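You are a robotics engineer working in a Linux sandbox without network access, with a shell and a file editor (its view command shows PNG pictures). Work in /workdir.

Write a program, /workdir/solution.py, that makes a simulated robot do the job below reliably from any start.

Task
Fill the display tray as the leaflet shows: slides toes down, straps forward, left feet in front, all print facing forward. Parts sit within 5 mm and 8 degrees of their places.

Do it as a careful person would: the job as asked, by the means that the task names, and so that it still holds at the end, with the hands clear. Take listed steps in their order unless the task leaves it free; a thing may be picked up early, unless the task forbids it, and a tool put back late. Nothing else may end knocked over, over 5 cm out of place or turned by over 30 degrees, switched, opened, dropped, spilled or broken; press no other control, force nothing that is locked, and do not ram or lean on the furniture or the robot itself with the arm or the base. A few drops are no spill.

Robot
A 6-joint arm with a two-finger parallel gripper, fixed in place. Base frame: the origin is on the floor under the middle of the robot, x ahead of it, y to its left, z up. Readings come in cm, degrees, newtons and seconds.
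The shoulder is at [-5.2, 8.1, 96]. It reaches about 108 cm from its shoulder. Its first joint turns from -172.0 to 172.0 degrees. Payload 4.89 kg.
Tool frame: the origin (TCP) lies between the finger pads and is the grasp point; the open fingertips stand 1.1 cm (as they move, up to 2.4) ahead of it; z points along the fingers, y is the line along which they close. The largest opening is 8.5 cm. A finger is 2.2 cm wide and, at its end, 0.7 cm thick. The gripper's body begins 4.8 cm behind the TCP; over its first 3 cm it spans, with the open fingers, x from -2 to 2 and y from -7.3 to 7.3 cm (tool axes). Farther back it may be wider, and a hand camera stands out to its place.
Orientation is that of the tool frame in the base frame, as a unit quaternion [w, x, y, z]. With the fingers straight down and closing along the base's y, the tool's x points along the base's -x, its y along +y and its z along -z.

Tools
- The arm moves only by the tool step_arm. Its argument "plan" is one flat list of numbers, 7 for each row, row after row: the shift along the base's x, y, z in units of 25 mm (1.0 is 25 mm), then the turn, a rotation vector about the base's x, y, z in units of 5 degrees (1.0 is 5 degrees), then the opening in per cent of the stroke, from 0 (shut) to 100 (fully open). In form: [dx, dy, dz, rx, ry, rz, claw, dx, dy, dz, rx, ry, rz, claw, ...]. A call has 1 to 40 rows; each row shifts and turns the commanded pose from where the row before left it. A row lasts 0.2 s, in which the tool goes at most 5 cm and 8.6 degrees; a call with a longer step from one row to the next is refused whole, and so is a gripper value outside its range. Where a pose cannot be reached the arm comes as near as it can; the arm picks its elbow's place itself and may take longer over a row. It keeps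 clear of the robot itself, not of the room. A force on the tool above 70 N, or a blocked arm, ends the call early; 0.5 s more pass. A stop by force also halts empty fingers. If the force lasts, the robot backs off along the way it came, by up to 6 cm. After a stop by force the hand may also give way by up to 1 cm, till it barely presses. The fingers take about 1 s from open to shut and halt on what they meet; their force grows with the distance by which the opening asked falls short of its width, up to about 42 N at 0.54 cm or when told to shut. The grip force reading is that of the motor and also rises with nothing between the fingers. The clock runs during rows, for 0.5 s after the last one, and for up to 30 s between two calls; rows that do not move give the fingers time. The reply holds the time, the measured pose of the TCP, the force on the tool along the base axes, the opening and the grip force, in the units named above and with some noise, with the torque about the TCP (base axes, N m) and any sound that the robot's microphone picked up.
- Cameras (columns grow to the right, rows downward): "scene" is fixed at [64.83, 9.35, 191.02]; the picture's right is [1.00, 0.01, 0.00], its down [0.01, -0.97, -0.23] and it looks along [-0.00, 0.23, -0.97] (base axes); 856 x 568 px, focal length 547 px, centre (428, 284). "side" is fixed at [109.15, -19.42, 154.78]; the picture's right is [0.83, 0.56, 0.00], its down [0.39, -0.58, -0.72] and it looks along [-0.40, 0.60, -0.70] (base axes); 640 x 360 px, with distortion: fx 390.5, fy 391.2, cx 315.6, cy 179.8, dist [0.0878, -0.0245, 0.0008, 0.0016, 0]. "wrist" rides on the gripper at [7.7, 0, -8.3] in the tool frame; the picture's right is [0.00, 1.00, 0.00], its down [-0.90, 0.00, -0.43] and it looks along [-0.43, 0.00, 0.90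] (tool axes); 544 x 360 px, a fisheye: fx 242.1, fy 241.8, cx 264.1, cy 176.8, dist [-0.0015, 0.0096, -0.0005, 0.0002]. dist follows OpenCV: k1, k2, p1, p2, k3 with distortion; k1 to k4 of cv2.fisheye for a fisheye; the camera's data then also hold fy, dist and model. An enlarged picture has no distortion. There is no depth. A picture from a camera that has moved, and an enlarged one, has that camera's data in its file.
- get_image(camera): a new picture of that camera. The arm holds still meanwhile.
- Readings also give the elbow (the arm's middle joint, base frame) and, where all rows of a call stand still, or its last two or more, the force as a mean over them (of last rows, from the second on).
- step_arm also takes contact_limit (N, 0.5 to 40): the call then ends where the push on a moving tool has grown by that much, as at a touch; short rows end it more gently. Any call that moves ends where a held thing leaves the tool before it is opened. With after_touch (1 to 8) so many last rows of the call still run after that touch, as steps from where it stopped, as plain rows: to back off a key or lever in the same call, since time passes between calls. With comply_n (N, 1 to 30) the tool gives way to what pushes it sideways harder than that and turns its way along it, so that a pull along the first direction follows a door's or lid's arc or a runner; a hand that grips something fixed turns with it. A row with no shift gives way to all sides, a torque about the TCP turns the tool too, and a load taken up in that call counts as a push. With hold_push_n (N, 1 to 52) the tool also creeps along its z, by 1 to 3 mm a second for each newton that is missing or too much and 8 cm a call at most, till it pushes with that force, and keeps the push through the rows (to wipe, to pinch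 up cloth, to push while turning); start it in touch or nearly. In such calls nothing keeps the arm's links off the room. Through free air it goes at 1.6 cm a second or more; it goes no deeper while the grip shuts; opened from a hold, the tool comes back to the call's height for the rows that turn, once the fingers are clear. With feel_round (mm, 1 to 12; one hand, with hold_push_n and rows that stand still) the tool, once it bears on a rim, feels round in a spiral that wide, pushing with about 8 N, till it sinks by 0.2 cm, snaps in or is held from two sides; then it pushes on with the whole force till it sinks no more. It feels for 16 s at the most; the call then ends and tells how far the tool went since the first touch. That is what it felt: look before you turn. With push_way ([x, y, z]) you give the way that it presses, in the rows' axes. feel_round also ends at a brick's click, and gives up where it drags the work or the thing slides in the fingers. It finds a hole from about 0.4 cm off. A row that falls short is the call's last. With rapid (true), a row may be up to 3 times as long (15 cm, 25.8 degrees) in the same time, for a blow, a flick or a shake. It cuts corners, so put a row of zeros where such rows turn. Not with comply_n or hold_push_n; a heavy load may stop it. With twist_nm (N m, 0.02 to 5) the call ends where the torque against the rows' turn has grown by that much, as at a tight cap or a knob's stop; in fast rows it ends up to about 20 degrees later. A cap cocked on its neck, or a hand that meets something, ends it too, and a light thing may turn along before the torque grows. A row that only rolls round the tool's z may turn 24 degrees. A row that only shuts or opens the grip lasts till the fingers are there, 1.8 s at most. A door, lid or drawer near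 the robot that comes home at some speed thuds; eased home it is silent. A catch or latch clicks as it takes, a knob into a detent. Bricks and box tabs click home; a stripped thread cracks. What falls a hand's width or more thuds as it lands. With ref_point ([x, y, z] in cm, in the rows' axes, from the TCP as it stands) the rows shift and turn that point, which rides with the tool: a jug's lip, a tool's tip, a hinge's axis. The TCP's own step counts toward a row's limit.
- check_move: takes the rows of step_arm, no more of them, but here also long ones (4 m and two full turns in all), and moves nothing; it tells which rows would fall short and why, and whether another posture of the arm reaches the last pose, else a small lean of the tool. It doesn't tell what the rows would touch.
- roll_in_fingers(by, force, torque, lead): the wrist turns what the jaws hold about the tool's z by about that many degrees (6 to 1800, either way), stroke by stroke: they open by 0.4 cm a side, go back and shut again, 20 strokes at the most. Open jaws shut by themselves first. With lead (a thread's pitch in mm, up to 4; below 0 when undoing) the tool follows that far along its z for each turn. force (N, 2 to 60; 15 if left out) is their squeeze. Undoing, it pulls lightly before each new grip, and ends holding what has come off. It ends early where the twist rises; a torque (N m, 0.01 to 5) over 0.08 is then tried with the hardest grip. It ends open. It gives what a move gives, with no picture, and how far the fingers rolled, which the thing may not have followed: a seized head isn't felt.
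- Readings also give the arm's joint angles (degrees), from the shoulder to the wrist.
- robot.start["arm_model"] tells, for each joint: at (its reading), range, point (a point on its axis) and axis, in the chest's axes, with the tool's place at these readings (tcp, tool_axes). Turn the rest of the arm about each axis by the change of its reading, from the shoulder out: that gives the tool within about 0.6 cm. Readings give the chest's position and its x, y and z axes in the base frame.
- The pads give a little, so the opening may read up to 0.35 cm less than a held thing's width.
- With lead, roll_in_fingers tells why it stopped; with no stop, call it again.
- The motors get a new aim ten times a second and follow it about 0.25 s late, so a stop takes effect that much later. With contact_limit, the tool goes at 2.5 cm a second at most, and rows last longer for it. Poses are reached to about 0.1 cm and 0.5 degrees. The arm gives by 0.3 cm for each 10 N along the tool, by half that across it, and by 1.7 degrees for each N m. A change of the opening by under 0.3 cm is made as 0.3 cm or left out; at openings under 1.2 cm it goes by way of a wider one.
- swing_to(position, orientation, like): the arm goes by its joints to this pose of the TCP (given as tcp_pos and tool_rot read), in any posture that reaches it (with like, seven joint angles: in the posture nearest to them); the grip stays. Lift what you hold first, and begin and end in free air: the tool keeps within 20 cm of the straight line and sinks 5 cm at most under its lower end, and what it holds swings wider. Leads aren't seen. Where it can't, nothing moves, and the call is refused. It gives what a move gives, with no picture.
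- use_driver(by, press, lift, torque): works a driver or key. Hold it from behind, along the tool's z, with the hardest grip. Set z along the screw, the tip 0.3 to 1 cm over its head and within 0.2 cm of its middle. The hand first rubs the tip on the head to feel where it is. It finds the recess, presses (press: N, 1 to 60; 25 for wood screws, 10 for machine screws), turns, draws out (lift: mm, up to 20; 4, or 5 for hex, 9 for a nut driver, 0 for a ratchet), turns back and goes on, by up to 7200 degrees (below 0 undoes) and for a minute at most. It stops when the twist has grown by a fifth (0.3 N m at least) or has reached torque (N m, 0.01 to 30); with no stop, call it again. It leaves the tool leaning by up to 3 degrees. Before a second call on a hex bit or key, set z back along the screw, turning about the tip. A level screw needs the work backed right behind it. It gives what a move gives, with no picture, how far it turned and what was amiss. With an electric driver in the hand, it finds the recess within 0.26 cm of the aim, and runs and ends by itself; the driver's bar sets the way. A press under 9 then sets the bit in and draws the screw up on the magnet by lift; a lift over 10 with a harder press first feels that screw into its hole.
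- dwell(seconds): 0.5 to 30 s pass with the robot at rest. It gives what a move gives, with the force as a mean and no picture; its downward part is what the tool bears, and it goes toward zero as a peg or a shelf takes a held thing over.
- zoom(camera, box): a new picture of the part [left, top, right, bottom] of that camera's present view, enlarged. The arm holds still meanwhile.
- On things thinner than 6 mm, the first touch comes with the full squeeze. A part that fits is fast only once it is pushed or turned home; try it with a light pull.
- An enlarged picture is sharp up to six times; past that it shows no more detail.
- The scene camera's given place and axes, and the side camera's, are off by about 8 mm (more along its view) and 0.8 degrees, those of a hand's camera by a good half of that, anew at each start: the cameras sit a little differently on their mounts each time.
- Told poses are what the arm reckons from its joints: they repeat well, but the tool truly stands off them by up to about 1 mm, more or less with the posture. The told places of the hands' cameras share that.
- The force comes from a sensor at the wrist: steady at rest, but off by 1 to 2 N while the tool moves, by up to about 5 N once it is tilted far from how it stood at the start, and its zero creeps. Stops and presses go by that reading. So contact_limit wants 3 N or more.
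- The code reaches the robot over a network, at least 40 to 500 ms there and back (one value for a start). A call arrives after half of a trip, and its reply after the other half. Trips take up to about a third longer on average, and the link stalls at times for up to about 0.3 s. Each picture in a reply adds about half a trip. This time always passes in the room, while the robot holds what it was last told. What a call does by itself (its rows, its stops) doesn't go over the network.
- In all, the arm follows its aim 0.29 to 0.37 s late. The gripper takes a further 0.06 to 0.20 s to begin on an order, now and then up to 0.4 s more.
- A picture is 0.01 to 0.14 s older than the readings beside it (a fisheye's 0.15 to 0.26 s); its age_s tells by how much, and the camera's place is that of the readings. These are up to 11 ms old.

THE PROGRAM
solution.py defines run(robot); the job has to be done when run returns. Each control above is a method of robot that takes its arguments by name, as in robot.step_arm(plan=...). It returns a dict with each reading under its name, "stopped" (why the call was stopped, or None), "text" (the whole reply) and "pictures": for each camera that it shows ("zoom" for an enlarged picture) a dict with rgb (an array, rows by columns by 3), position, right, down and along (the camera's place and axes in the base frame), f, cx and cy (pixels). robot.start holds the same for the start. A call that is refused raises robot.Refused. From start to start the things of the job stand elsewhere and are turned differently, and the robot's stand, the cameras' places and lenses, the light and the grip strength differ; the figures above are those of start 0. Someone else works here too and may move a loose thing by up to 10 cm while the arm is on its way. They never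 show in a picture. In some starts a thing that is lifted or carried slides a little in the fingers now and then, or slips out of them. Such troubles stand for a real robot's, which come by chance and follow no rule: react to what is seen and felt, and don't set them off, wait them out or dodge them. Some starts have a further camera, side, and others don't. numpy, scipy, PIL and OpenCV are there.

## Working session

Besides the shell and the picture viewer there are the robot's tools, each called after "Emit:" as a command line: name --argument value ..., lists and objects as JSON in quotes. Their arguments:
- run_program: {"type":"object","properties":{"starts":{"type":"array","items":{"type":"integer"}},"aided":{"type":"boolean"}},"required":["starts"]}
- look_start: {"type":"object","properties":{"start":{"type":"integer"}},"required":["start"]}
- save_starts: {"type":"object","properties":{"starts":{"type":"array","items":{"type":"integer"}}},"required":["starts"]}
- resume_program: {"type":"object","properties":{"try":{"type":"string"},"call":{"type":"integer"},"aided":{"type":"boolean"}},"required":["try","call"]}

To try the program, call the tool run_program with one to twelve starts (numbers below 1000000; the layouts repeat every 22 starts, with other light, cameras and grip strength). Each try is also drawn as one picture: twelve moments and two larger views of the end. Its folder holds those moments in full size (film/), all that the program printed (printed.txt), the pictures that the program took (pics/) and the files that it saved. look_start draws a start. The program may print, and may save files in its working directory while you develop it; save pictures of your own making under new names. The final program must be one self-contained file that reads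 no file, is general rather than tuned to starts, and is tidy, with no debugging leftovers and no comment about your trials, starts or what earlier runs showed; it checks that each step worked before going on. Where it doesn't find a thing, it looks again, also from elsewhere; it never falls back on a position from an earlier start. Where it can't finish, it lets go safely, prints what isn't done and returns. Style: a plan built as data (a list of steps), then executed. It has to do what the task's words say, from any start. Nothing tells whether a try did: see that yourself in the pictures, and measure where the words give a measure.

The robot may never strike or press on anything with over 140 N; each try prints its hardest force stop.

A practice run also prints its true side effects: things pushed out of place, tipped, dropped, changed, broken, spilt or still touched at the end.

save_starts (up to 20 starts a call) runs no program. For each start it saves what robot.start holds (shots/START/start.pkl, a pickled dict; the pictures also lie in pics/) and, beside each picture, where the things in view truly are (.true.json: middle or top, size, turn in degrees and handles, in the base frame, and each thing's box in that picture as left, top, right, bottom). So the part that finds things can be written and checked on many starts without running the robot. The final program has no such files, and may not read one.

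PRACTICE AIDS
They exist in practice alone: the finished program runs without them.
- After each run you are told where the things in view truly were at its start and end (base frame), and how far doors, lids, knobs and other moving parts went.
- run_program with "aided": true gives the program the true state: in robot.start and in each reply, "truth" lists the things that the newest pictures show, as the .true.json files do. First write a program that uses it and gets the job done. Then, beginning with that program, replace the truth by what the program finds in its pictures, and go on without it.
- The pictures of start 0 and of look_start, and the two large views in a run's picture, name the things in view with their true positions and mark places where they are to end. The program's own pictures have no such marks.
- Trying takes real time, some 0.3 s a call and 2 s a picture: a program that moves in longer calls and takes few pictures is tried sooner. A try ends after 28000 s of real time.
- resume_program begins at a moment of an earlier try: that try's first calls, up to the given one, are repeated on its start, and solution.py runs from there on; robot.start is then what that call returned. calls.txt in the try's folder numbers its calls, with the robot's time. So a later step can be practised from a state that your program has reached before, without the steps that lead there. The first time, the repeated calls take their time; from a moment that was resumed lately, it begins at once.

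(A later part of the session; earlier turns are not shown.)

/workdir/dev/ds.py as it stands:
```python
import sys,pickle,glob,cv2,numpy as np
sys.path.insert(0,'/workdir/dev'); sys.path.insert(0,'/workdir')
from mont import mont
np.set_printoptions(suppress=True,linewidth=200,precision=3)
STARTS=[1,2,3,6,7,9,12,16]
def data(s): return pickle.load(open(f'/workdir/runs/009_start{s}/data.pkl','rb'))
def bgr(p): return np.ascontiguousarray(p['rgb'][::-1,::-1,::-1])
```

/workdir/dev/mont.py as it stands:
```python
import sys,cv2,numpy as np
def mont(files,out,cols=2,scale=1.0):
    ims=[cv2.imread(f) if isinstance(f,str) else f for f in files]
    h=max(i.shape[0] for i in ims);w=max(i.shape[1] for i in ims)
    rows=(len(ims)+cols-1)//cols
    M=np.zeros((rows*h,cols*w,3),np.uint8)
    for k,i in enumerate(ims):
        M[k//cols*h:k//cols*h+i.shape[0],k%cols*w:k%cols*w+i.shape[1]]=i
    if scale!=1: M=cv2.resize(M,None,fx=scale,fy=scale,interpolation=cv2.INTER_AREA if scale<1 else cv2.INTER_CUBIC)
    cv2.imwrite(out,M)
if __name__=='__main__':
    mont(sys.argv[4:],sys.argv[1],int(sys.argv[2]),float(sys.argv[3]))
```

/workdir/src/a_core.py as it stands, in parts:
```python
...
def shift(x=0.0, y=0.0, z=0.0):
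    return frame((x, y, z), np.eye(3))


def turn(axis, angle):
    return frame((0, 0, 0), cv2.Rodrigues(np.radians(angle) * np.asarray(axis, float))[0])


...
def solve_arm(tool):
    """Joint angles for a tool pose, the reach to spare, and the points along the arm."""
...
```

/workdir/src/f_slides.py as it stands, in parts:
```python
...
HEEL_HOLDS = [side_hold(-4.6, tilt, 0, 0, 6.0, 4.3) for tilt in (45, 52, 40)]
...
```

```bash
cd /workdir; ls runs | tail -3; grep -E "STEP|TROUBLE|MOVED|SLIP|STOP|sits|choose_hold|END" runs/015_start5/log.txt | cut -c1-220; echo; sed -n '/STEP pink right/,$p' runs/015_start5/log.txt | cut -c1-200
```

```text
015_start1
015_start3
015_start5
[33 74s] STEP long divider
[64 134s]   fit track<sits [22, 23] [ 0.17 -0.    0.    0.    0.    0.06] 0.43
[64 134s]   fit track<sits [22, 23] [ 0.11 -0.03  0.    0.    0.    0.11] 0.66
[64 134s]   fit track<sits [22, 23] [-0.06 -0.02  0.    0.    0.    0.05] 0.66
[64 134s]   fit measure<sits [22, 23] [ 0.02 -0.03  0.02  0.16 -0.04 -0.18] 0.69
[64 134s]   sits install_part<_ipart long divider True err [ 0.02 -0.03  0.02  0.16 -0.04 -0.18] true [ 0.09 -0.38  5.1 ] (0, 0)
[64 134s] STEP left short divider
[88 186s]   fit track<sits [28, 29] [ 0.13  0.1   0.    0.    0.   -0.14] 0.52
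[88 186s]   fit track<sits [28, 29] [ 0.06  0.08  0.    0.    0.   -0.19] 0.63
[88 186s]   fit track<sits [28, 29] [-0.07 -0.02  0.    0.    0.   -0.05] 0.64
[88 186s]   fit measure<sits [28, 29] [ 0.06 -0.15  0.15  0.17  0.28  0.03] 0.6
[88 186s]   sits install_part<_ipart left short divider True err [ 0.06 -0.15  0.15  0.17  0.28  0.03] true [-6.69 -0.33  5.1 ] (90, 0)
[88 186s] STEP middle short divider
[112 238s]   fit track<sits [34, 35] [0.06 0.16 0.   0.   0.   0.09] 0.39
[112 238s]   fit track<sits [34, 35] [0.   0.11 0.   0.   0.   0.12] 0.67
[112 238s]   fit track<sits [34, 35] [-0.05 -0.04  0.    0.    0.    0.04] 0.67
[112 238s]   fit measure<sits [34, 35] [ 0.03 -0.15  0.1  -0.32  0.63 -0.36] 0.63
[112 238s]   sits install_part<_ipart middle short divider True err [ 0.03 -0.15  0.1  -0.32  0.63 -0.36] true [ 0.08 -0.37  5.1 ] (0, 0)
[112 238s] STEP right short divider
[136 291s]   fit track<sits [40, 41] [0.07 0.09 0.   0.   0.   0.12] 0.39
[136 291s]   fit track<sits [40, 41] [0.03 0.07 0.   0.   0.   0.22] 0.55
[136 291s]   fit track<sits [40, 41] [ 0.06 -0.02  0.    0.    0.    0.07] 0.55
[136 291s]   fit measure<sits [40, 41] [ 0.06 -0.21  0.16 -0.06  0.52 -0.56] 0.64
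[136 291s]   sits install_part<_ipart right short divider True err [ 0.06 -0.21  0.16 -0.06  0.52 -0.56] true [ 6.98 -0.31  5.1 ] (90, 0)
[136 291s] STEP purple right slide
[138 297s]   choose_hold take<install_part heel 0
[160 353s]   fit track<sits [47, 48] [-0.1   0.06  0.    0.    0.   -0.4 ] 0.57
[160 353s]   fit track<sits [47, 48] [-0.01  0.05  0.    0.    0.   -0.09] 0.58
[160 353s]   fit track<sits [47, 48] [ 0.09 -0.01  0.    0.    0.    0.28] 0.6
[160 353s]   fit measure<sits [47, 48] [ 0.09  0.1  -0.    2.67 -0.83  0.97] 0.48
[160 353s]   sits install_part<_ipart purple right slide True err [ 0.09  0.1  -0.    2.67 -0.83  0.97] true [10.34  2.5   7.9 ] (180, 90)
[160 353s] STEP pink right slide
[162 359s]   choose_hold take<install_part carry 41 room 1.4
[168 385s] TROUBLE ('there is no bare spot for the pink right slide',) lay_down<put
[172 399s] TROUBLE ('there is no bare spot for the pink right slide',) lay_down<put
[176 406s] TROUBLE ('there is no bare spot for the pink right slide',) lay_down<put
[180 413s] TROUBLE ('there is no bare spot for the pink right slide',) lay_down<put
[184 420s] TROUBLE ('there is no bare spot for the pink right slide',) lay_down<put
[188 426s] TROUBLE ('there is no bare spot for the pink right slide',) lay_down<put
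[192 433s] TROUBLE ('pink right slide: there is no bare spot for the pink right slide',) install_part<_ipart
[192 433s] END cpu 34

[160 353s] STEP pink right slide
[162 359s]   scan examine<find pink [(0.98, [73.2, 37.7], 135)]
[162 359s]   fit examine<find [49] [ 0.03 -0.14  0.    0.    0.   -0.2 ] 0.44
[162 359s]   fit examine<find [49] [ 0.07  0.11  0.    0.    0.   -3.88] 0.23
[162 359s]   fit examine<find [49] [ 0.    0.    0.    0.    0.   -0.03] 0.44
[162 359s]   choose_hold take<install_part carry 41 room 1.4
[164 377s]   fit take<install_part [50] [-0.16 -0.37  0.    0.    0.    0.42] 0.71
[165 381s]   lower take<install_part left -0.06 F [0.7 2.4 1.8] w 7.39
[166 384s]   grip take<install_part 0.0 -> 3.2
[168 385s]    held pink right-f centre err [ 0.07 -0.36 -0.29] tilt err 5
[168 385s]   fit sight<take [51] [ 0.02 -0.43  0.01 -1.14 -0.16 -2.22] 0.79
[168 385s] TROUBLE ('there is no bare spot for the pink right slide',) lay_down<put
[169 389s]   grip recover<install_part 0.0 -> 3.2
[172 399s]    held pink right-f centre err [ 0.05 -0.02 -0.21] tilt err -1
[172 399s]   fit track<find [52] [ 0.1  -0.05  0.    0.    0.    0.16] 0.58
[172 399s]   fit track<find [52] [ 0.04 -0.06  0.    0.    0.    0.07] 0.58
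[172 399s]   fit track<find [52] [-0.06 -0.    0.    0.    0.   -0.08] 0.57
[172 399s] TROUBLE ('there is no bare spot for the pink right slide',) lay_down<put
[173 402s]   grip recover<install_part 0.0 -> 3.2
[176 406s]    held pink right-f centre err [ 0.03 -0.   -0.18] tilt err -1
[176 406s]   fit track<find [53] [ 0.07 -0.    0.    0.    0.    0.14] 0.56
[176 406s]   fit track<find [53] [-0.   -0.02  0.    0.    0.    0.04] 0.52
[176 406s]   fit track<find [53] [-0.08 -0.02  0.    0.    0.   -0.09] 0.51
[176 406s] TROUBLE ('there is no bare spot for the pink right slide',) lay_down<put
[177 409s]   grip recover<install_part 0.0 -> 3.2
[180 413s]    held pink right-f centre err [ 0.12 -0.09 -0.22] tilt err -1
[180 413s]   fit track<find [54] [0.08 0.03 0.   0.   0.   0.06] 0.56
[180 413s]   fit track<find [54] [0.02 0.02 0.   0.   0.   0.01] 0.56
[180 413s]   fit track<find [54] [-0.06 -0.01  0.    0.    0.   -0.04] 0.56
[180 413s] TROUBLE ('there is no bare spot for the pink right slide',) lay_down<put
[181 416s]   grip recover<install_part 0.0 -> 3.2
[184 420s]    held pink right-f centre err [ 0.06 -0.05 -0.27] tilt err -1
[184 420s]   fit track<find [55] [0.05 0.01 0.   0.   0.   0.05] 0.61
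[184 420s]   fit track<find [55] [-0.01  0.01  0.    0.    0.   -0.01] 0.6
[184 420s]   fit track<find [55] [-0.06  0.    0.    0.    0.   -0.08] 0.6
[184 420s] TROUBLE ('there is no bare spot for the pink right slide',) lay_down<put
[185 423s]   grip recover<install_part 0.0 -> 3.2
[188 426s]    held pink right-f centre err [ 0.04 -0.07 -0.22] tilt err -1
[188 426s]   fit track<find [56] [ 0.09 -0.    0.    0.    0.    0.08] 0.55
[188 426s]   fit track<find [56] [ 0.02 -0.02  0.    0.    0.    0.02] 0.53
[188 426s]   fit track<find [56] [-0.07 -0.01  0.    0.    0.   -0.06] 0.53
[188 426s] TROUBLE ('there is no bare spot for the pink right slide',) lay_down<put
[189 429s]   grip recover<install_part 0.0 -> 3.2
[192 433s]    held pink right-f centre err [ 0.03 -0.03 -0.19] tilt err -1
[192 433s]   fit track<find [57] [ 0.05 -0.    0.    0.    0.    0.09] 0.57
[192 433s]   fit track<find [57] [-0.02 -0.01  0.    0.    0.   -0.03] 0.53
[192 433s]   fit track<find [57] [-0.07 -0.01  0.    0.    0.   -0.13] 0.52
[192 433s] TROUBLE ('pink right slide: there is no bare spot for the pink right slide',) install_part<_ipart
[192 433s] END cpu 34
```

```bash
cd /workdir && for r in runs/016_start1 runs/017_start3; do echo $r; grep -E "STEP|TROUBLE|MOVED|SLIP|STOP|sits|choose_hold|END" $r/log.txt | cut -c1-220; done
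```

```text
runs/016_start1
runs/017_start3grep: runs/016_start1/log.txt: No such file or directory
grep: runs/017_start3/log.txt: No such file or directory
```

```bash
cd /workdir && cat > dev/ev.sh <<'E'
# usage: ev.sh RUN [pattern]
for r in runs/$(printf %03d $1)_start*; do echo "== $r"; grep -E "${2:-\] STEP|TROUBLE|MOVED|SLIP|STOP|\]   sits|choose_hold|END|Error}" $r/log.txt | sed 's/install_part<_ipart//; s/take<install_part//' | cut -c1-170; done
E
for r in runs/015_start1 runs/015_start3; do echo $r; grep -E "TROUBLE|MOVED|SLIP|STOP|\]   sits|choose_hold|END" $r/log.txt | sed 's/install_part<_ipart//; s/take<install_part//'| cut -c1-190; done
```

```text
runs/015_start1
[64 130s]   sits  long divider True err [-0.05  0.02  0.    0.8   0.25  0.02] true [ 0.01 -0.28  5.1 ] (1, 0)
[82 169s]    STOP row  touch [0.4, 0.0, 0.6] w 0.27
[88 179s]   sits  left short divider True err [ 0.01 -0.07 -0.08 -0.16 -0.31 -0.61] true [-6.66 -0.33  5.1 ] (91, 0)
[106 219s]    STOP row  touch [0.4, -0.4, 0.7] w 0.27
[112 229s]   sits  middle short divider True err [ 0.04 -0.04 -0.07  0.15 -0.21 -0.96] true [ 0.13 -0.38  5.1 ] (1, 0)
[130 268s]    STOP row  touch [0.4, 0.3, 0.7] w 0.27
[136 279s]   sits  right short divider True err [ 0.02 -0.08 -0.1  -0.14 -0.11 -1.04] true [ 7.01 -0.37  5.1 ] (90, 0)
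[138 285s]   choose_hold  heel 0
[140 293s]    MOVED purple right-f [ 31.6  71.1  76.4 -43.    0. ] from [ 25.   66.2  76.4 -47.    0. ]
[140 293s] TROUBLE ('the purple right slide has moved',) 
[151 316s]   choose_hold  carry 0 room 1.9
[164 345s]   choose_hold  heel 0
[178 385s]    STOP row  touch [0.0, -0.7, 0.8] w 2.57
[184 396s]   sits  purple right slide True err [-0.17 -0.09  0.15  1.63 -0.71 -0.09] true [10.59  2.43  7.9 ] (181, 90)
[186 401s]   choose_hold  carry 28 room 1.5
[199 430s]   choose_hold  heel 0
[221 476s]   sits  pink right slide True err [-0.17  0.08 -0.    2.02  0.01  0.92] true [-9.74  2.55  7.9 ] (180, 90)
[223 480s]   choose_hold  carry 3 room 2.0
[236 507s]   choose_hold  heel 0
[258 560s]   sits  green right slide True err [-0.34 -0.09  0.18  3.39 -3.08 -2.58] true [-2.91  2.66  7.9 ] (180, 90)
[260 565s]   choose_hold  carry 14 room 3.0
[269 585s]    STOP row  touch [-0.5, -1.1, 0.5] w 3.4
[273 596s]   choose_hold  heel 0
[294 649s]   sits  orange right slide True err [-0.21 -0.19  0.19  0.87 -0.46 -0.73] true [3.74 2.33 7.9 ] (179, 90)
[296 654s]   choose_hold  heel 0
[312 696s]    STOP row  touch [-0.1, -0.7, -0.8] w 2.57
[319 707s]    STOP row  touch [0.4, -0.7, -0.3] w 2.57
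[325 720s]    STOP row  touch [0.2, -0.1, 1.3] w 2.57
[331 731s]   sits  green left slide True err [-0.18  0.05  0.22  3.22  1.02  0.7 ] true [-3.09 -3.09  7.9 ] (181, 90)
[333 736s]   choose_hold  heel 2
[355 782s]   sits  purple left slide True err [-0.07 -0.3   0.09 -0.98 -1.14 -0.39] true [10.14 -3.31  7.9 ] (179, 90)
[357 788s]   choose_hold  carry 1 room 1.8
[370 809s]   choose_hold  carry 1 room 3.5
[379 826s]    STOP row  touch [0.6, 0.2, 0.4] w 3.35
[383 832s]   choose_hold  carry 1 room 3.5
[396 854s]   choose_hold  carry 1 room 3.5
[409 876s]   choose_hold  heel 0
[425 918s]    STOP row  touch [-0.2, -0.3, -0.6] w 2.57
[439 945s]   sits  pink left slide True err [0.04 0.11 0.06 3.62 1.75 1.3 ] true [-10.13  -2.95   7.9 ] (182, 90)
[441 950s]   choose_hold  carry 0 room 10.0
[454 980s]   choose_hold  heel 0
[477 1037s]   sits  orange left slide True err [ 0.05 -0.15  0.2   0.43  0.4   0.7 ] true [ 3.5  -3.33  7.9 ] (181, 90)
[504 1084s]    STOP row  touch [0.4, -0.5, 1.8] w 0.73
[527 1116s]   sits  pink clip True err [ 0.13  0.06  0.   -1.77 -0.42 -0.57] true [-9.95 -5.97  9.  ] (0, 0)
[558 1171s]   sits  green clip True err [ 0.08  0.09  0.01 -2.44 -0.24  0.26] true [-3.21 -5.91  9.  ] (1, 0)
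[591 1231s]   sits  orange clip True err [-0.21  0.08 -0.08 -1.21  0.89  0.07] true [ 3.28 -6.01  9.  ] (1, 0)
[624 1289s]   sits  purple clip True err [-0.1   0.15 -0.26 -0.23  0.59  0.57] true None []
[649 1338s]    STOP row  touch [0.4, 0.2, -0.1] w 0.27
[655 1350s]   sits  header True err [ 0.01  0.1  -0.09 -0.62  0.49  0.16] true None []
[684 1405s]   sits  star True err [-0.1  -0.11  0.02  1.42  0.39  0.76] true None []
[684 1405s] END cpu 44
runs/015_start3
[64 114s]   sits  long divider True err [-0.05  0.05 -0.03 -0.21 -0.11 -0.01] true [-0.05 -0.3   5.1 ] (0, 0)
[88 160s]   sits  left short divider True err [ 0.06  0.04  0.06 -0.15  0.14  0.26] true [-6.84 -0.34  5.1 ] (90, 0)
[110 202s]   sits  middle short divider True err [-0.    0.05  0.13  0.32  0.21  0.16] true [-0.04 -0.34  5.1 ] (-1, 0)
[134 248s]   sits  right short divider True err [ 0.08 -0.    0.09 -0.45  0.44  0.22] true [ 6.82 -0.34  5.1 ] (90, 0)
[136 252s]   choose_hold  heel 0
[158 302s]   sits  green right slide True err [ 0.13 -0.06 -0.04  1.66 -0.95  0.88] true [-3.39  2.56  7.9 ] (179, 90)
[160 307s]   choose_hold  heel 1
[183 358s]   sits  purple right slide True err [ 0.01 -0.15  0.04  1.92  0.05  2.38] true [10.2  2.5  7.9] (180, 90)
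[185 363s]   choose_hold  carry 0 room 3.3
[198 391s]   choose_hold  heel 0
[221 443s]   sits  pink right slide True err [ 0.22  0.02 -0.11  1.96 -0.97  0.23] true [-10.22   2.67   7.9 ] (179, 90)
[223 447s]   choose_hold  carry 4 room 2.0
[232 467s]    STOP row  touch [0.1, 0.3, 1.0] w 3.6
[236 476s]   choose_hold  heel 0
[258 526s]   sits  orange right slide True err [-0.04 -0.21  0.19  1.55 -1.31 -0.62] true [3.48 2.38 7.9 ] (180, 90)
[260 531s]   choose_hold  heel 0
[276 571s]    STOP row  touch [1.1, 0.4, -0.7] w 2.79
[282 581s]   sits  pink left slide True err [0.18 0.05 0.08 3.86 0.91 0.1 ] true [-10.3   -2.93   7.9 ] (180, 90)
[284 586s]   choose_hold  heel 0
[306 627s]   sits  purple left slide True err [-0.05 -0.21  0.2   1.61  0.15 -0.24] true [10.14 -3.23  7.9 ] (180, 90)
[308 631s]   choose_hold  carry 0 room 3.5
[321 659s]   choose_hold  heel 0
[338 698s]    STOP row  touch [0.9, 0.0, -0.4] w 2.76
[346 710s]    STOP row  touch [1.0, 0.3, -2.9] w 2.76
[360 734s]   sits  green left slide True err [ 0.01 -0.1   0.08  3.21  0.58  0.13] true [-3.39 -2.93  7.9 ] (181, 90)
[362 739s]   choose_hold  carry 0 room 11.8
[375 766s]   choose_hold  heel 0
[392 807s]    STOP row  touch [1.4, 0.5, -0.6] w 2.76
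[398 817s]   sits  orange left slide True err [-0.01 -0.09  0.15  0.89 -0.64  0.95] true [ 3.26 -3.34  7.9 ] (180, 90)
[430 870s]   sits  pink clip True err [-0.02 -0.07  0.05 -0.19  0.41 -0.03] true [-10.25  -6.04   9.  ] (0, 0)
[463 922s]   sits  green clip True err [-0.04  0.17 -0.17 -2.87  0.31  0.73] true [-3.42 -6.02  9.  ] (0, 0)
[490 964s]    STOP row  touch [0.3, 0.4, 0.5] w 0.72
[496 975s]   sits  orange clip True err [ 0.06  0.15  0.04 -3.42  0.59  0.45] true [ 3.36 -6.04  9.  ] (-1, 2)
[529 1028s]   sits  purple clip False err [-0.07  0.13 -0.37  1.57  0.45  0.23] true None []
[532 1036s]    STOP row  touch [0.2, 0.6, 0.4] w 2.37
[532 1036s] TROUBLE ('the fingers met something over the purple clip',) 
[538 1049s]    STOP row  touch [0.3, 0.2, 0.2] w 2.4
[538 1049s] TROUBLE ('the fingers met something over the purple clip',) 
[544 1061s]    STOP row  touch [0.1, 0.4, 0.3] w 2.43
[544 1061s] TROUBLE ('the fingers met something over the purple clip',) 
[550 1073s]    STOP row  touch [-0.1, 0.0, -0.2] w 2.43
[550 1073s] TROUBLE ('the fingers met something over the purple clip',) 
[556 1085s]    STOP row  touch [0.1, 0.6, -0.4] w 2.43
[556 1085s] TROUBLE ('the fingers met something over the purple clip',) 
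[559 1090s] TROUBLE ('purple clip: the fingers met something over the purple clip',) 
[559 1090s] END cpu 35
```

View /workdir/runs/015_start1/film.png

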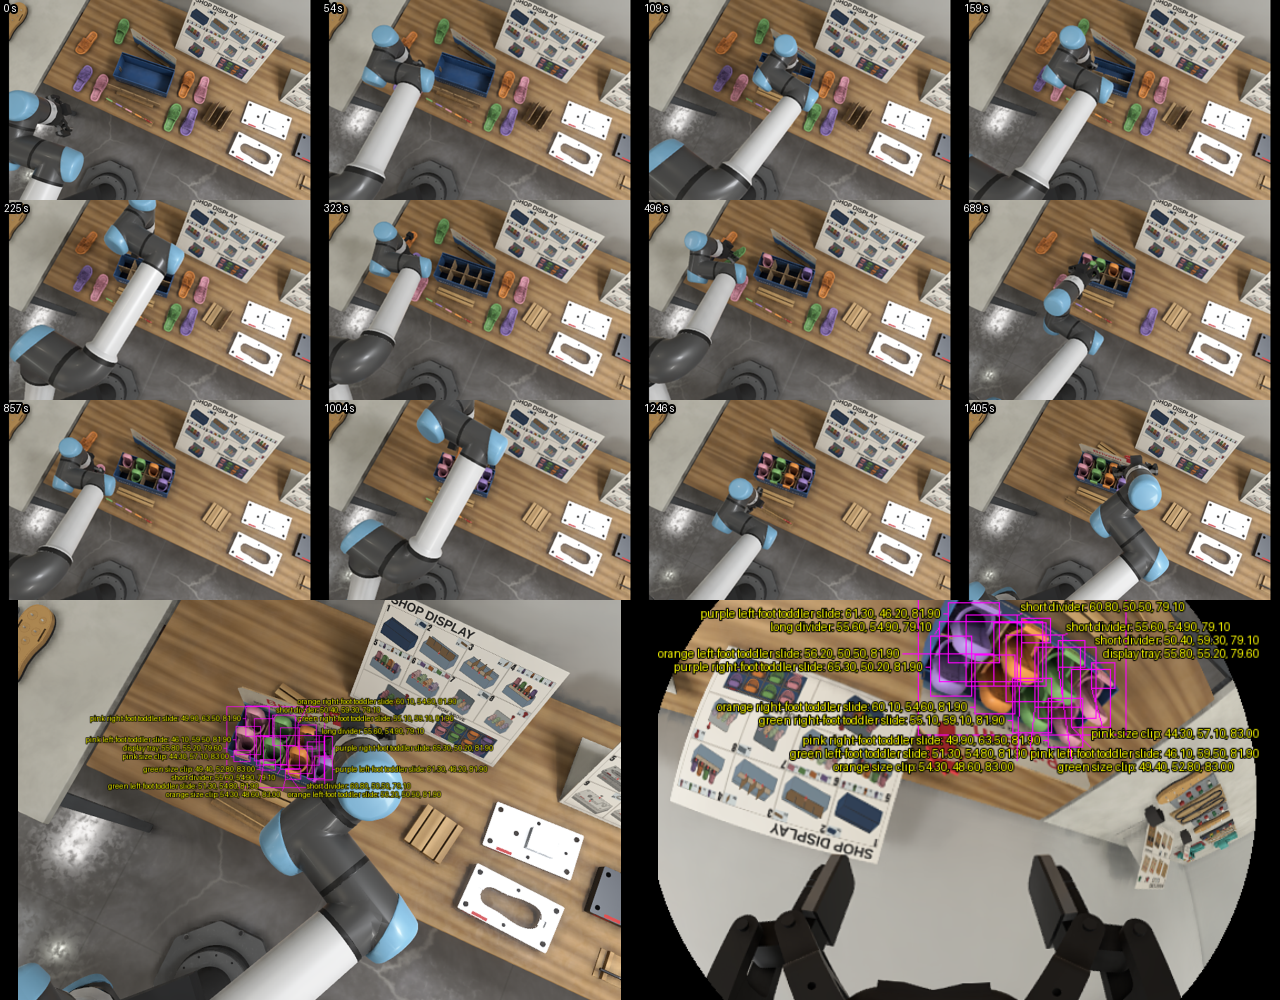

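```bash
cd /workdir && sed -n '/STEP pink left/,/STEP orange left/p' runs/015_start1/log.txt | cut -c1-170 | grep -v "fit track" | head -90
```

```text
[355 782s] STEP pink left slide
[357 788s]   scan examine<find pink [(0.91, [31.7, 59.0], 135)]
[357 788s]   fit examine<find [108] [-0.05  0.05  0.    0.    0.    0.09] 0.17
[357 788s]   fit examine<find [108] [-0.04 -0.56  0.    0.    0.    4.14] 0.56
[357 788s]   fit examine<find [108] [-0.   -0.    0.    0.    0.   -0.01] 0.56
[357 788s]   choose_hold take<install_part carry 1 room 1.8
[359 790s]   fit take<install_part [109] [ 0.03  0.06  0.    0.    0.   -1.37] 0.52
[360 794s]   lower take<install_part left -0.10 F [ 0.2 -0.3  0.1] w 7.45
[361 796s]   grip take<install_part 0.0 -> 3.35
[363 798s]    held pink left-fo centre err [ 0.09  0.01 -0.1 ] tilt err 0
[363 798s]   fit sight<take [110] [-0.05 -0.04 -0.02  0.01 -0.03 -0.78] 0.93
[365 800s]    held pink left-fo centre err [ 0.13  0.04 -0.07] tilt err 0
[365 800s]   fit sight<lay_down [111] [-0.03 -0.01 -0.02 -0.14  0.02 -0.35] 0.89
[366 803s]   lower lay_down<put left 0.04 F [ 0.1 -0.1  2.8] w 3.35
[367 806s]   grip let_go<lay_down 7.4 -> 7.45
[370 809s]   scan examine<find pink [(0.9, [31.9, 64.4], 140)]
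[370 809s]   fit examine<find [112] [-0.13  0.    0.    0.    0.   -0.06] 0.16
[370 809s]   fit examine<find [112] [-0.05 -0.51  0.    0.    0.    1.62] 0.55
[370 809s]   fit examine<find [112] [-0. -0.  0.  0.  0. -0.] 0.55
[370 809s]   choose_hold take<install_part carry 1 room 3.5
[372 812s]   fit take<install_part [113] [-0.03  0.09  0.    0.    0.   -1.33] 0.53
[373 816s]   lower take<install_part left -0.09 F [ 0.2 -0.3  0.6] w 7.45
[374 819s]   grip take<install_part 0.0 -> 3.35
[376 820s]    held pink left-fo centre err [ 0.03  0.03 -0.11] tilt err 0
[376 820s]   fit sight<take [114] [-0.1  -0.01 -0.01  0.6  -0.12 -0.47] 0.82
[378 822s]    held pink left-fo centre err [ 0.13  0.01 -0.09] tilt err 0
[378 822s]   fit sight<lay_down [115] [-0.01  0.01 -0.01 -0.05 -0.01 -0.44] 0.84
[379 826s]    STOP row  touch [0.6, 0.2, 0.4] w 3.35
[379 826s]   lower lay_down<put left 0.08 F [0.6 0.2 0.4] w 3.35
[380 828s]   grip let_go<lay_down 7.4 -> 7.45
[383 832s]   scan examine<find pink [(0.9, [31.9, 64.4], 140)]
[383 832s]   fit examine<find [116] [-0.17  0.03  0.    0.    0.    0.65] 0.15
[383 832s]   fit examine<find [116] [-0.06 -0.5   0.    0.    0.    1.16] 0.57
[383 832s]   fit examine<find [116] [-0. -0.  0.  0.  0. -0.] 0.58
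[383 832s]   choose_hold take<install_part carry 1 room 3.5
[385 835s]   fit take<install_part [117] [ 0.03  0.06  0.    0.    0.   -1.2 ] 0.53
[386 838s]   lower take<install_part left -0.00 F [ 0.8 -0.1  0.2] w 7.45
[387 841s]   grip take<install_part 0.0 -> 3.35
[389 843s]    held pink left-fo centre err [ 0.01  0.03 -0.12] tilt err 0
[389 843s]   fit sight<take [118] [-0.08 -0.07 -0.01 -0.89 -0.06 -0.6 ] 0.92
[391 845s]    held pink left-fo centre err [ 0.16  0.06 -0.11] tilt err 1
[391 845s]   fit sight<lay_down [119] [-0.01 -0.01 -0.02 -0.15  0.02 -0.42] 0.91
[392 848s]   lower lay_down<put left 0.07 F [1.2 0.  1.1] w 3.35
[393 850s]   grip let_go<lay_down 7.4 -> 7.4
[396 854s]   scan examine<find pink [(0.91, [31.9, 64.4], 140)]
[396 854s]   fit examine<find [120] [-0.12 -0.13  0.    0.    0.    1.35] 0.16
[396 854s]   fit examine<find [120] [-0.11 -0.33  0.    0.    0.    1.52] 0.56
[396 854s]   fit examine<find [120] [-0.    0.    0.    0.    0.   -0.01] 0.56
[396 854s]   choose_hold take<install_part carry 1 room 3.5
[398 857s]   fit take<install_part [121] [ 0.    0.04  0.    0.    0.   -1.49] 0.53
[399 860s]   lower take<install_part left 0.03 F [0.8 0.  0.4] w 7.4
[400 863s]   grip take<install_part 0.0 -> 3.35
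[402 865s]    held pink left-fo centre err [0.06 0.03 0.  ] tilt err 0
[402 865s]   fit sight<take [122] [-0.06 -0.09 -0.02 -1.06 -0.01 -0.92] 0.9
[404 867s]    held pink left-fo centre err [0.13 0.1  0.05] tilt err 1
[404 867s]   fit sight<lay_down [123] [-0.03 -0.01 -0.02 -0.43 -0.05 -0.44] 0.97
[405 870s]   lower lay_down<put left 0.06 F [-0.2 -0.4  1.6] w 3.35
[406 873s]   grip let_go<lay_down 7.4 -> 7.37
[409 876s]   scan examine<find pink [(0.9, [31.9, 64.4], 135)]
[409 876s]   fit examine<find [124] [-0.06 -0.13  0.    0.    0.   -0.76] 0.15
[409 876s]   fit examine<find [124] [ 0.03 -0.35  0.    0.    0.    5.41] 0.55
[409 876s]   fit examine<find [124] [-0. -0.  0.  0.  0. -0.] 0.55
[409 876s]   choose_hold take<install_part heel 0
[411 885s]   fit take<install_part [125] [ 0.14  0.04  0.    0.    0.   -0.03] 0.56
[412 888s]   lower take<install_part left -0.01 F [ 0.4 -0.7  0.5] w 6.05
[413 891s]   grip take<install_part 0.0 -> 2.57
[415 892s]    held pink left-fo centre err [0.11 0.45 0.03] tilt err 0
[415 892s]   fit sight<take [126] [ 0.17  0.33 -0.01 -0.04  0.39 -1.62] 0.99
[417 902s]    held pink left-fo centre err [-0.1  0.1  0. ] tilt err 0
[420 908s]    held pink left-fo centre err [-0.14  0.12 -0.04] tilt err 0
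[420 908s]   fit sight<feed [128] [-0.04  0.04  0.    0.54  0.04 -0.42] 0.87
[425 918s]    STOP row  touch [-0.2, -0.3, -0.6] w 2.57
[425 918s]   lower feed<put left 6.33 F [-0.2 -0.3 -0.6] w 2.57
[428 921s]    held pink left-fo centre err [-0.1   0.05 -0.07] tilt err 0
[428 921s]   fit sight<feed [129] [-0.02 -0.01 -0.    0.19  0.12 -0.11] 0.86
[433 933s]   lower feed<put left 0.19 F [-0.3 -0.9  3. ] w 2.57
[434 935s]   grip let_go<put 5.8 -> 5.83
[439 945s]   fit measure<sits [130, 131] [0.04 0.11 0.06 3.62 1.75 1.3 ] 0.48
[439 945s]   sits install_part<_ipart pink left slide True err [0.04 0.11 0.06 3.62 1.75 1.3 ] true [-10.13  -2.95   7.9 ] (182, 90)
[439 945s] STEP orange left slide
```

```bash
cd /workdir && sed -n '/STEP orange clip/,/STEP header/p' runs/015_start1/log.txt | cut -c1-170; sed -n '/STEP purple clip/,/TROUBLE/p' runs/015_start3/log.txt | cut -c1-170
```

```text
[558 1171s] STEP orange clip
[560 1175s]   scan examine<find orange [(0.97, [45.3, 37.0], -45)]
[562 1180s]   scan examine<find orange [(0.91, [45.3, 37.3], -51)]
[562 1180s]   fit examine<find [165, 166] [ 0.13 -0.08  0.    0.    0.    0.07] 0.87
[564 1188s]   fit take<install_part [167] [-0.    0.13  0.    0.    0.    0.11] 0.94
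[565 1191s]   lower take<install_part left -0.25 F [0.6 0.6 0.4] w 2.43
[567 1194s]   grip take<install_part 0.0 -> 0.73
[571 1201s]    held orange size  centre err [ 0.05  0.03 -0.04] tilt err -1
[572 1201s]    held orange size  centre err [ 0.05  0.03 -0.04] tilt err -1
[572 1201s]   fit track<track_host [168, 169] [ 0.    0.11  0.    0.    0.   -0.09] 0.28
[572 1201s]   fit track<track_host [168, 169] [ 0.    0.1   0.    0.    0.   -0.07] 0.4
[572 1201s]   fit track<track_host [168, 169] [ 0.   -0.01  0.    0.    0.    0.02] 0.39
[572 1201s]   fit sight<feed [168] [ 0.07 -0.01 -0.07  0.   -0.61 -0.4 ] 0.9
[577 1209s]   lower feed<put left -0.17 F [ 0.2 -0.1  0.5] w 0.73
[579 1210s]    held orange size  centre err [-0.03 -0.02  0.11] tilt err 1
[580 1210s]    held orange size  centre err [-0.03 -0.02  0.11] tilt err 1
[580 1210s]   fit track<track_host [170, 171] [-0.    0.08  0.    0.    0.    0.16] 0.3
[580 1210s]   fit track<track_host [170, 171] [-0.    0.04  0.    0.    0.    0.16] 0.39
[580 1210s]   fit track<track_host [170, 171] [ 0.   -0.03  0.    0.    0.   -0.  ] 0.39
[580 1210s]   fit sight<feed [170] [-0.04  0.02 -0.02 -0.   -0.34 -0.2 ] 0.85
[585 1219s]   lower feed<put left -0.19 F [-0.1 -0.1  0.9] w 0.73
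[586 1220s]   grip let_go<put 1.3 -> 1.32
[589 1226s]    truth long divider [ 55.6  54.8  79.1 -40.    0. ] from [ 55.3  54.9  79.1 -40.    0. ]
[589 1226s]    truth pink left-foot [ 46.1  59.5  81.9 141.   90. ] from [ 45.9  59.3  81.9 141.   90. ]
[589 1226s]    truth pink right-foo [ 49.9  63.5  81.9 139.   90. ] from [ 49.7  63.3  81.9 139.   90. ]
[589 1226s]    truth pink size clip [ 44.3  57.1  83.  -40.    0. ] from [ 44.1  56.9  83.  -41.    0. ]
[589 1226s]    truth orange left-fo [ 56.2  50.5  81.9 140.   89. ] from [ 56.   50.2  81.9 140.   90. ]
[591 1231s]   fit track<sits [172, 173] [-0.03  0.19  0.    0.    0.    0.22] 0.41
[591 1231s]   fit track<sits [172, 173] [-0.    0.1   0.    0.    0.    0.25] 0.41
[591 1231s]   fit track<sits [172, 173] [ 0.02 -0.09  0.    0.    0.    0.03] 0.41
[591 1231s]   fit measure<sits [172, 173] [-0.21  0.08 -0.08 -1.21  0.89  0.07] 0.6
[591 1231s]   sits install_part<_ipart orange clip True err [-0.21  0.08 -0.08 -1.21  0.89  0.07] true [ 3.28 -6.01  9.  ] (1, 0)
[591 1231s] STEP purple clip
[593 1235s]   scan examine<find purple [(0.99, [38.5, 45.8], -57)]
[595 1240s]   scan examine<find purple [(0.94, [38.4, 45.9], -51)]
[595 1240s]   fit examine<find [174, 175] [ 0.04 -0.12  0.    0.    0.   -0.11] 0.62
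[597 1246s]   fit take<install_part [176] [ 0.03  0.03  0.    0.    0.   -0.26] 0.67
[598 1249s]   lower take<install_part left -0.18 F [0.  0.  0.3] w 2.35
[600 1253s]   grip take<install_part 0.0 -> 0.73
[605 1260s]   fit track<track_host [177, 178] [-0.04  0.14  0.    0.    0.    0.04] 0.33
[605 1260s]   fit track<track_host [177, 178] [0.03 0.11 0.   0.   0.   0.08] 0.43
[605 1260s]   fit track<track_host [177, 178] [ 0.07 -0.03  0.    0.    0.    0.03] 0.43
[605 1260s]   fit sight<feed [177] [ 0.02  0.06  0.03  0.   -0.22 -0.14] 0.76
[610 1268s]   lower feed<put left -0.20 F [0.6 0.  0.3] w 0.73
[613 1269s]   fit track<track_host [179, 180] [-0.    0.03  0.    0.    0.    0.1 ] 0.32
[613 1269s]   fit track<track_host [179, 180] [ 0.04  0.01  0.    0.    0.   -0.05] 0.34
[613 1269s]   fit track<track_host [179, 180] [ 0.04 -0.02  0.    0.    0.   -0.14] 0.34
[613 1269s]   fit sight<feed [179] [ 0.02 -0.   -0.02  0.   -0.39 -0.57] 0.58
[618 1278s]   lower feed<put left -0.20 F [0.1 0.7 1.1] w 0.73
[619 1279s]   grip let_go<put 1.3 -> 1.32
[624 1289s]   fit track<sits [181, 182] [-0.18  0.1   0.    0.    0.   -0.09] 0.47
[624 1289s]   fit track<sits [181, 182] [-0.07 -0.07  0.    0.    0.    0.03] 0.37
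[624 1289s]   fit track<sits [181, 182] [ 0.1  -0.17  0.    0.    0.    0.09] 0.36
[624 1289s]   fit measure<sits [181, 182] [-0.1   0.15 -0.26 -0.23  0.59  0.57] 0.61
[624 1289s]   sits install_part<_ipart purple clip True err [-0.1   0.15 -0.26 -0.23  0.59  0.57] true None []
[624 1289s] STEP header
[496 975s] STEP purple clip
[498 979s]   scan examine<find purple [(0.8, [34.6, 49.3], -54)]
[500 983s]   scan examine<find purple [(0.86, [34.6, 49.4], -48)]
[500 983s]   fit examine<find [143, 144] [-0.14 -0.06  0.    0.    0.   -0.29] 0.79
[502 989s]   fit take<install_part [145] [ 0.01 -0.05  0.    0.    0.   -0.01] 0.67
[503 992s]   lower take<install_part left 0.09 F [0.3 0.6 0.8] w 2.37
[505 995s]   grip take<install_part 0.0 -> 0.72
[510 1001s]   fit track<track_host [146, 147] [-0.08 -0.01  0.    0.    0.   -0.02] 0.39
[510 1001s]   fit track<track_host [146, 147] [ 0.01 -0.05  0.    0.    0.   -0.04] 0.43
[510 1001s]   fit track<track_host [146, 147] [ 0.09 -0.04  0.    0.    0.   -0.02] 0.43
[510 1001s]   fit sight<feed [146] [ 0.11  0.01  0.07  0.   -0.58 -0.28] 0.71
[515 1008s]   lower feed<put left 0.05 F [0.3 0.6 0.2] w 0.72
[518 1010s]   fit track<track_host [148, 149] [-0.11  0.09  0.    0.    0.    0.28] 0.31
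[518 1010s]   fit track<track_host [148, 149] [-0.04  0.06  0.    0.    0.    0.02] 0.37
[518 1010s]   fit track<track_host [148, 149] [ 0.06 -0.03  0.    0.    0.   -0.26] 0.36
[518 1010s]   fit sight<feed [148] [-0.07 -0.    0.03 -0.    0.06 -0.12] 0.77
[523 1017s]   lower feed<put left 0.05 F [ 0.2  0.8 -0.1] w 0.72
[524 1018s]   grip let_go<put 1.3 -> 1.29
[529 1028s]   fit track<sits [150, 151] [-0.09  0.24  0.    0.    0.    0.26] 0.41
[529 1028s]   fit track<sits [150, 151] [0.06 0.06 0.   0.   0.   0.26] 0.37
[529 1028s]   fit track<sits [150, 151] [ 0.15 -0.18  0.    0.    0.    0.  ] 0.37
[529 1028s]   fit measure<sits [150, 151] [-0.07  0.13 -0.37  1.57  0.45  0.23] 0.62
[529 1028s]   sits install_part<_ipart purple clip False err [-0.07  0.13 -0.37  1.57  0.45  0.23] true None []
[531 1034s]   fit take<install_part [152] [ 0.   -0.15  0.    0.    0.   -0.04] 0.44
[532 1036s]    STOP row  touch [0.2, 0.6, 0.4] w 2.37
[532 1036s]   lower take<install_part left 1.61 F [0.2 0.6 0.4] w 2.37
[532 1036s] TROUBLE ('the fingers met something over the purple clip',) take<install_part
```

```bash
cd /workdir && python3 dev/rv.py 15 3 3 1 400 150 151 146 147 148 152
```

```text
(no output)
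```

View /workdir/v/a.png

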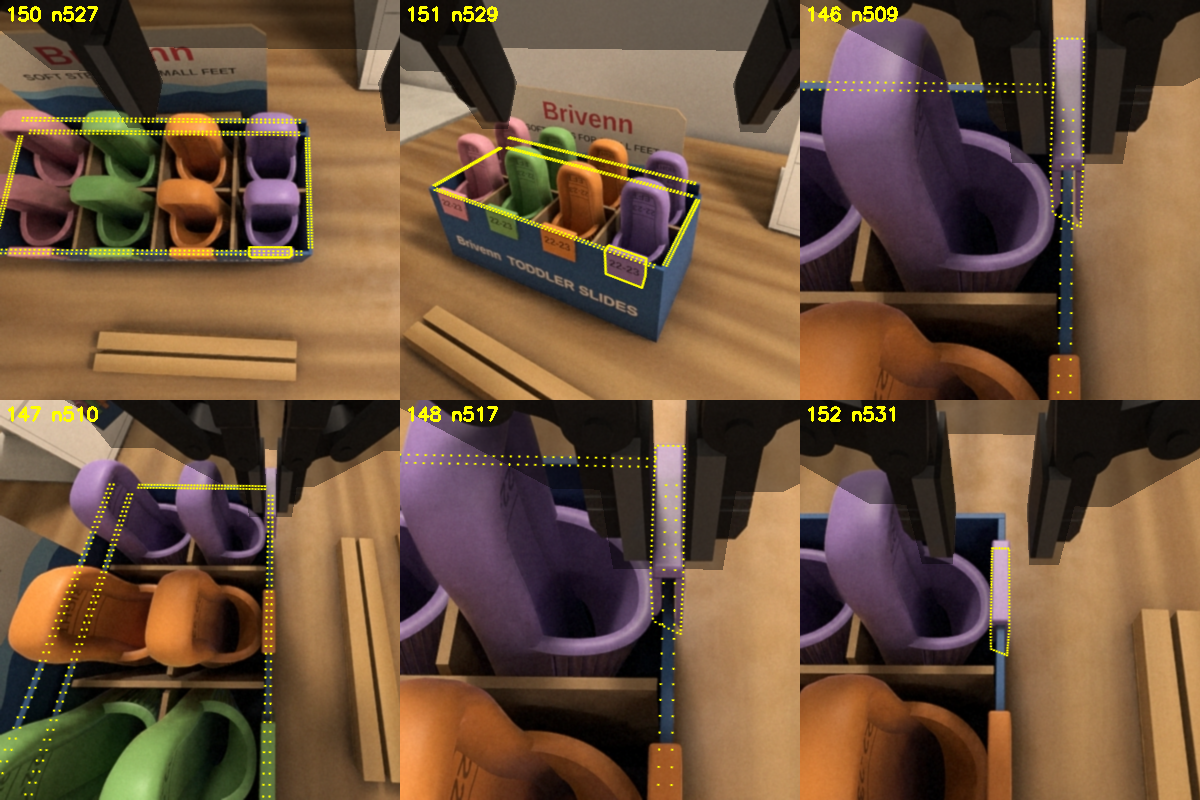

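```bash
cd /workdir && for r in runs/015_start*; do echo $r; awk '/\] STEP/{s=$4" "$5" "$6} /lower feed/{print s, $6, $7, $8,$9,$10,$11}' $r/log.txt | awk '{k=$1" "$2; for(i=1;i<=NF;i++) if($i=="F") v=$(i-1); if(k!=p) printf "\n%s:",k; printf " %s",v; p=k}'; echo; done; grep -h "held.*foo" runs/015_start1/log.txt | head -0; sed -n '/STEP green left/,/STEP purple left/p' runs/015_start1/log.txt | cut -c1-170 | grep -v "fit track"
```

```text
runs/015_start1

long divider: -0.07 0.07
left short: 0.12
middle short: 0.07
right short: 0.09
purple right: 0.15
pink right: 0.18
green right: 0.22
orange right: 0.14
green left: 6.42 6.41 0.27
purple left: 0.19
pink left: 6.33 0.19
orange left: 0.18
pink clip: 0.03 0.52 0.04 0.06
green clip: -0.10 -0.15
orange clip: -0.17 -0.19
purple clip: -0.20 -0.20
header -0.23: -0.23
header 0.07: 0.07
star 0.04: 0.04
star 0.13: 0.13
runs/015_start3

long divider: 0.16 0.09
left short: 0.19
middle short: 0.18
right short: 0.20
green right: 0.31
purple right: 0.13
pink right: 0.38
orange right: 0.10
pink left: 0.23
purple left: 0.17
green left: 6.50 6.46 0.26
orange left: 0.14
pink clip: -0.12 -0.12
green clip: -0.21 -0.20
orange clip: -0.34 -0.04
purple clip: 0.05 0.05
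runs/015_start5

long divider: 0.11 0.16
left short: 0.17
middle short: 0.22
right short: 0.09
purple right: 0.10
[294 649s] STEP green left slide
[296 654s]   scan examine<find green [(0.9, [61.4, 31.4], 135)]
[296 654s]   fit examine<find [92] [0.04 0.16 0.   0.   0.   4.57] 0.21
[296 654s]   fit examine<find [92] [-0.01 -0.26  0.    0.    0.    0.57] 0.5
[296 654s]   fit examine<find [92] [ 0.   -0.    0.    0.    0.    0.03] 0.5
[296 654s]   choose_hold take<install_part heel 0
[298 663s]   fit take<install_part [93] [ 0.18 -0.    0.    0.    0.    0.59] 0.68
[299 667s]   lower take<install_part left 0.13 F [ 0.  -0.4  0.6] w 6.05
[300 670s]   grip take<install_part 0.0 -> 2.57
[302 671s]    held green left-f centre err [0.14 0.28 0.03] tilt err 0
[302 671s]   fit sight<take [94] [ 0.14  0.24  0.    0.5   0.34 -1.58] 0.97
[304 680s]    held green left-f centre err [-0.07  0.13 -0.08] tilt err 1
[307 686s]    held green left-f centre err [-0.13  0.13 -0.01] tilt err 0
[307 686s]   fit sight<feed [96] [-0.03 -0.07  0.01  0.34  0.05 -0.44] 0.84
[312 696s]    STOP row  touch [-0.1, -0.7, -0.8] w 2.57
[312 696s]   lower feed<put left 6.42 F [-0.1 -0.7 -0.8] w 2.57
[315 699s]    held green left-f centre err [-0.09  0.18 -0.11] tilt err 1
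[315 699s]   fit sight<feed [97] [-0.02  0.    0.01 -0.03  0.04 -0.27] 0.84
[319 707s]    STOP row  touch [0.4, -0.7, -0.3] w 2.57
[319 707s]   lower feed<put left 6.41 F [ 0.4 -0.7 -0.3] w 2.57
[322 710s]    held green left-f centre err [-0.07  0.2  -0.08] tilt err 1
[322 710s]   fit sight<feed [98] [ 0.    0.01  0.01  0.11  0.05 -0.03] 0.83
[325 720s]    STOP row  touch [0.2, -0.1, 1.3] w 2.57
[325 720s]   lower feed<put left 0.27 F [ 0.2 -0.1  1.3] w 2.57
[326 722s]   grip let_go<put 5.8 -> 5.83
[331 731s]   fit measure<sits [99, 100] [-0.18  0.05  0.22  3.22  1.02  0.7 ] 0.45
[331 731s]   sits install_part<_ipart green left slide True err [-0.18  0.05  0.22  3.22  1.02  0.7 ] true [-3.09 -3.09  7.9 ] (181, 90)
[331 731s] STEP purple left slide
```

```bash
cd /workdir && cat > dev/t20.py <<'E'
exec(open('/workdir/dev/lib.py').read())
np.set_printoptions(suppress=True,precision=1,linewidth=200)
for yaw in (-46,-44,-42,-40,-38,-36):
    p=shift(31.9,64.4,74)@turn(Z,yaw)
    for h in HEEL_HOLDS:
        t=p@h.pose
        print(yaw,[ (solve_arm(shift(z=z)@t)[0]) for z in (0,5)])
E
python3 dev/t20.py
```

```text
-46 [array([  63.5,   46.6,  120.2,  210.1,  103.6, -166. ]), array([  63.5,   39.1,  121.5,  203.9,  103.6, -166. ])]
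-46 [array([  64.4,   51.2,  120.3,  221.7,  105.9, -167.1]), array([  64.4,   43.4,  122.3,  215.9,  105.9, -167.1])]
-46 [array([  62.8,   43.8,  119.4,  201.6,  102. , -165.4]), array([  62.8,   36.4,  120.3,  195.2,  102. , -165.4])]
-44 [array([  62.5,   46.5,  120.8,  211.2,  101.6, -168.2]), array([  62.5,   38.9,  122.2,  204.9,  101.6, -168.2])]
-44 [array([  63.3,   51.2,  121. ,  222.9,  103.6, -169.1]), array([  63.3,   43.3,  123. ,  217.1,  103.6, -169.1])]
-44 [array([  61.9,   43.7,  120. ,  202.6,  100.2, -167.7]), array([  61.9,   36.3,  120.9,  196.1,  100.2, -167.7])]
-42 [array([  61.5,   46.5,  121.4,  212.1,   99.5, -170.3]), array([  61.5,   38.8,  122.8,  205.8,   99.5, -170.3])]
-42 [array([  62.2,   51.1,  121.7,  224. ,  101.1, -171.1]), array([  62.2,   43.3,  123.7,  218.1,  101.1, -171.1])]
-42 [array([  61.1,   43.6,  120.6,  203.4,   98.4, -169.9]), array([  61.1,   36.2,  121.5,  196.9,   98.4, -169.9])]
-40 [array([  60.5,   46.4,  122. ,  212.9,   97.4, -172.5]), array([  60.5,   38.7,  123.3,  206.5,   97.4, -172.5])]
-40 [array([  61.1,   51.1,  122.3,  224.9,   98.7, -173.1]), array([  61.1,   43.2,  124.3,  219. ,   98.7, -173.1])]
-40 [array([  60.2,   43.5,  121.1,  204.2,   96.5, -172.2]), array([  60.2,   36. ,  122. ,  197.6,   96.5, -172.2])]
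-38 [array([  59.5,   46.4,  122.5,  213.6,   95.3, -174.7]), array([  59.5,   38.6,  123.9,  207.2,   95.3, -174.7])]
-38 [array([  59.9,   51.1,  122.9,  225.7,   96.2, -175.1]), array([  59.9,   43.1,  124.9,  219.7,   96.2, -175.1])]
-38 [array([  59.3,   43.4,  121.6,  204.8,   94.7, -174.4]), array([  59.3,   35.9,  122.5,  198.1,   94.7, -174.4])]
-36 [array([  58.5,   46.3,  123. ,  214.2,   93.2, -176.8]), array([  58.5,   38.4,  124.4,  207.7,   93.2, -176.8])]
-36 [array([  58.7,   51.1,  123.4,  226.4,   93.7, -177.1]), array([  58.7,   43. ,  125.5,  220.3,   93.7, -177.1])]
-36 [array([  58.3,   43.4,  122. ,  205.3,   92.8, -176.7]), array([  58.3,   35.8,  122.9,  198.6,   92.8, -176.7])]
```

```bash
cd /workdir && python3 dev/rv.py 15 1 4 0.6 0 94 95 96 99 100 110 111 170
```

```text
(no output)
```

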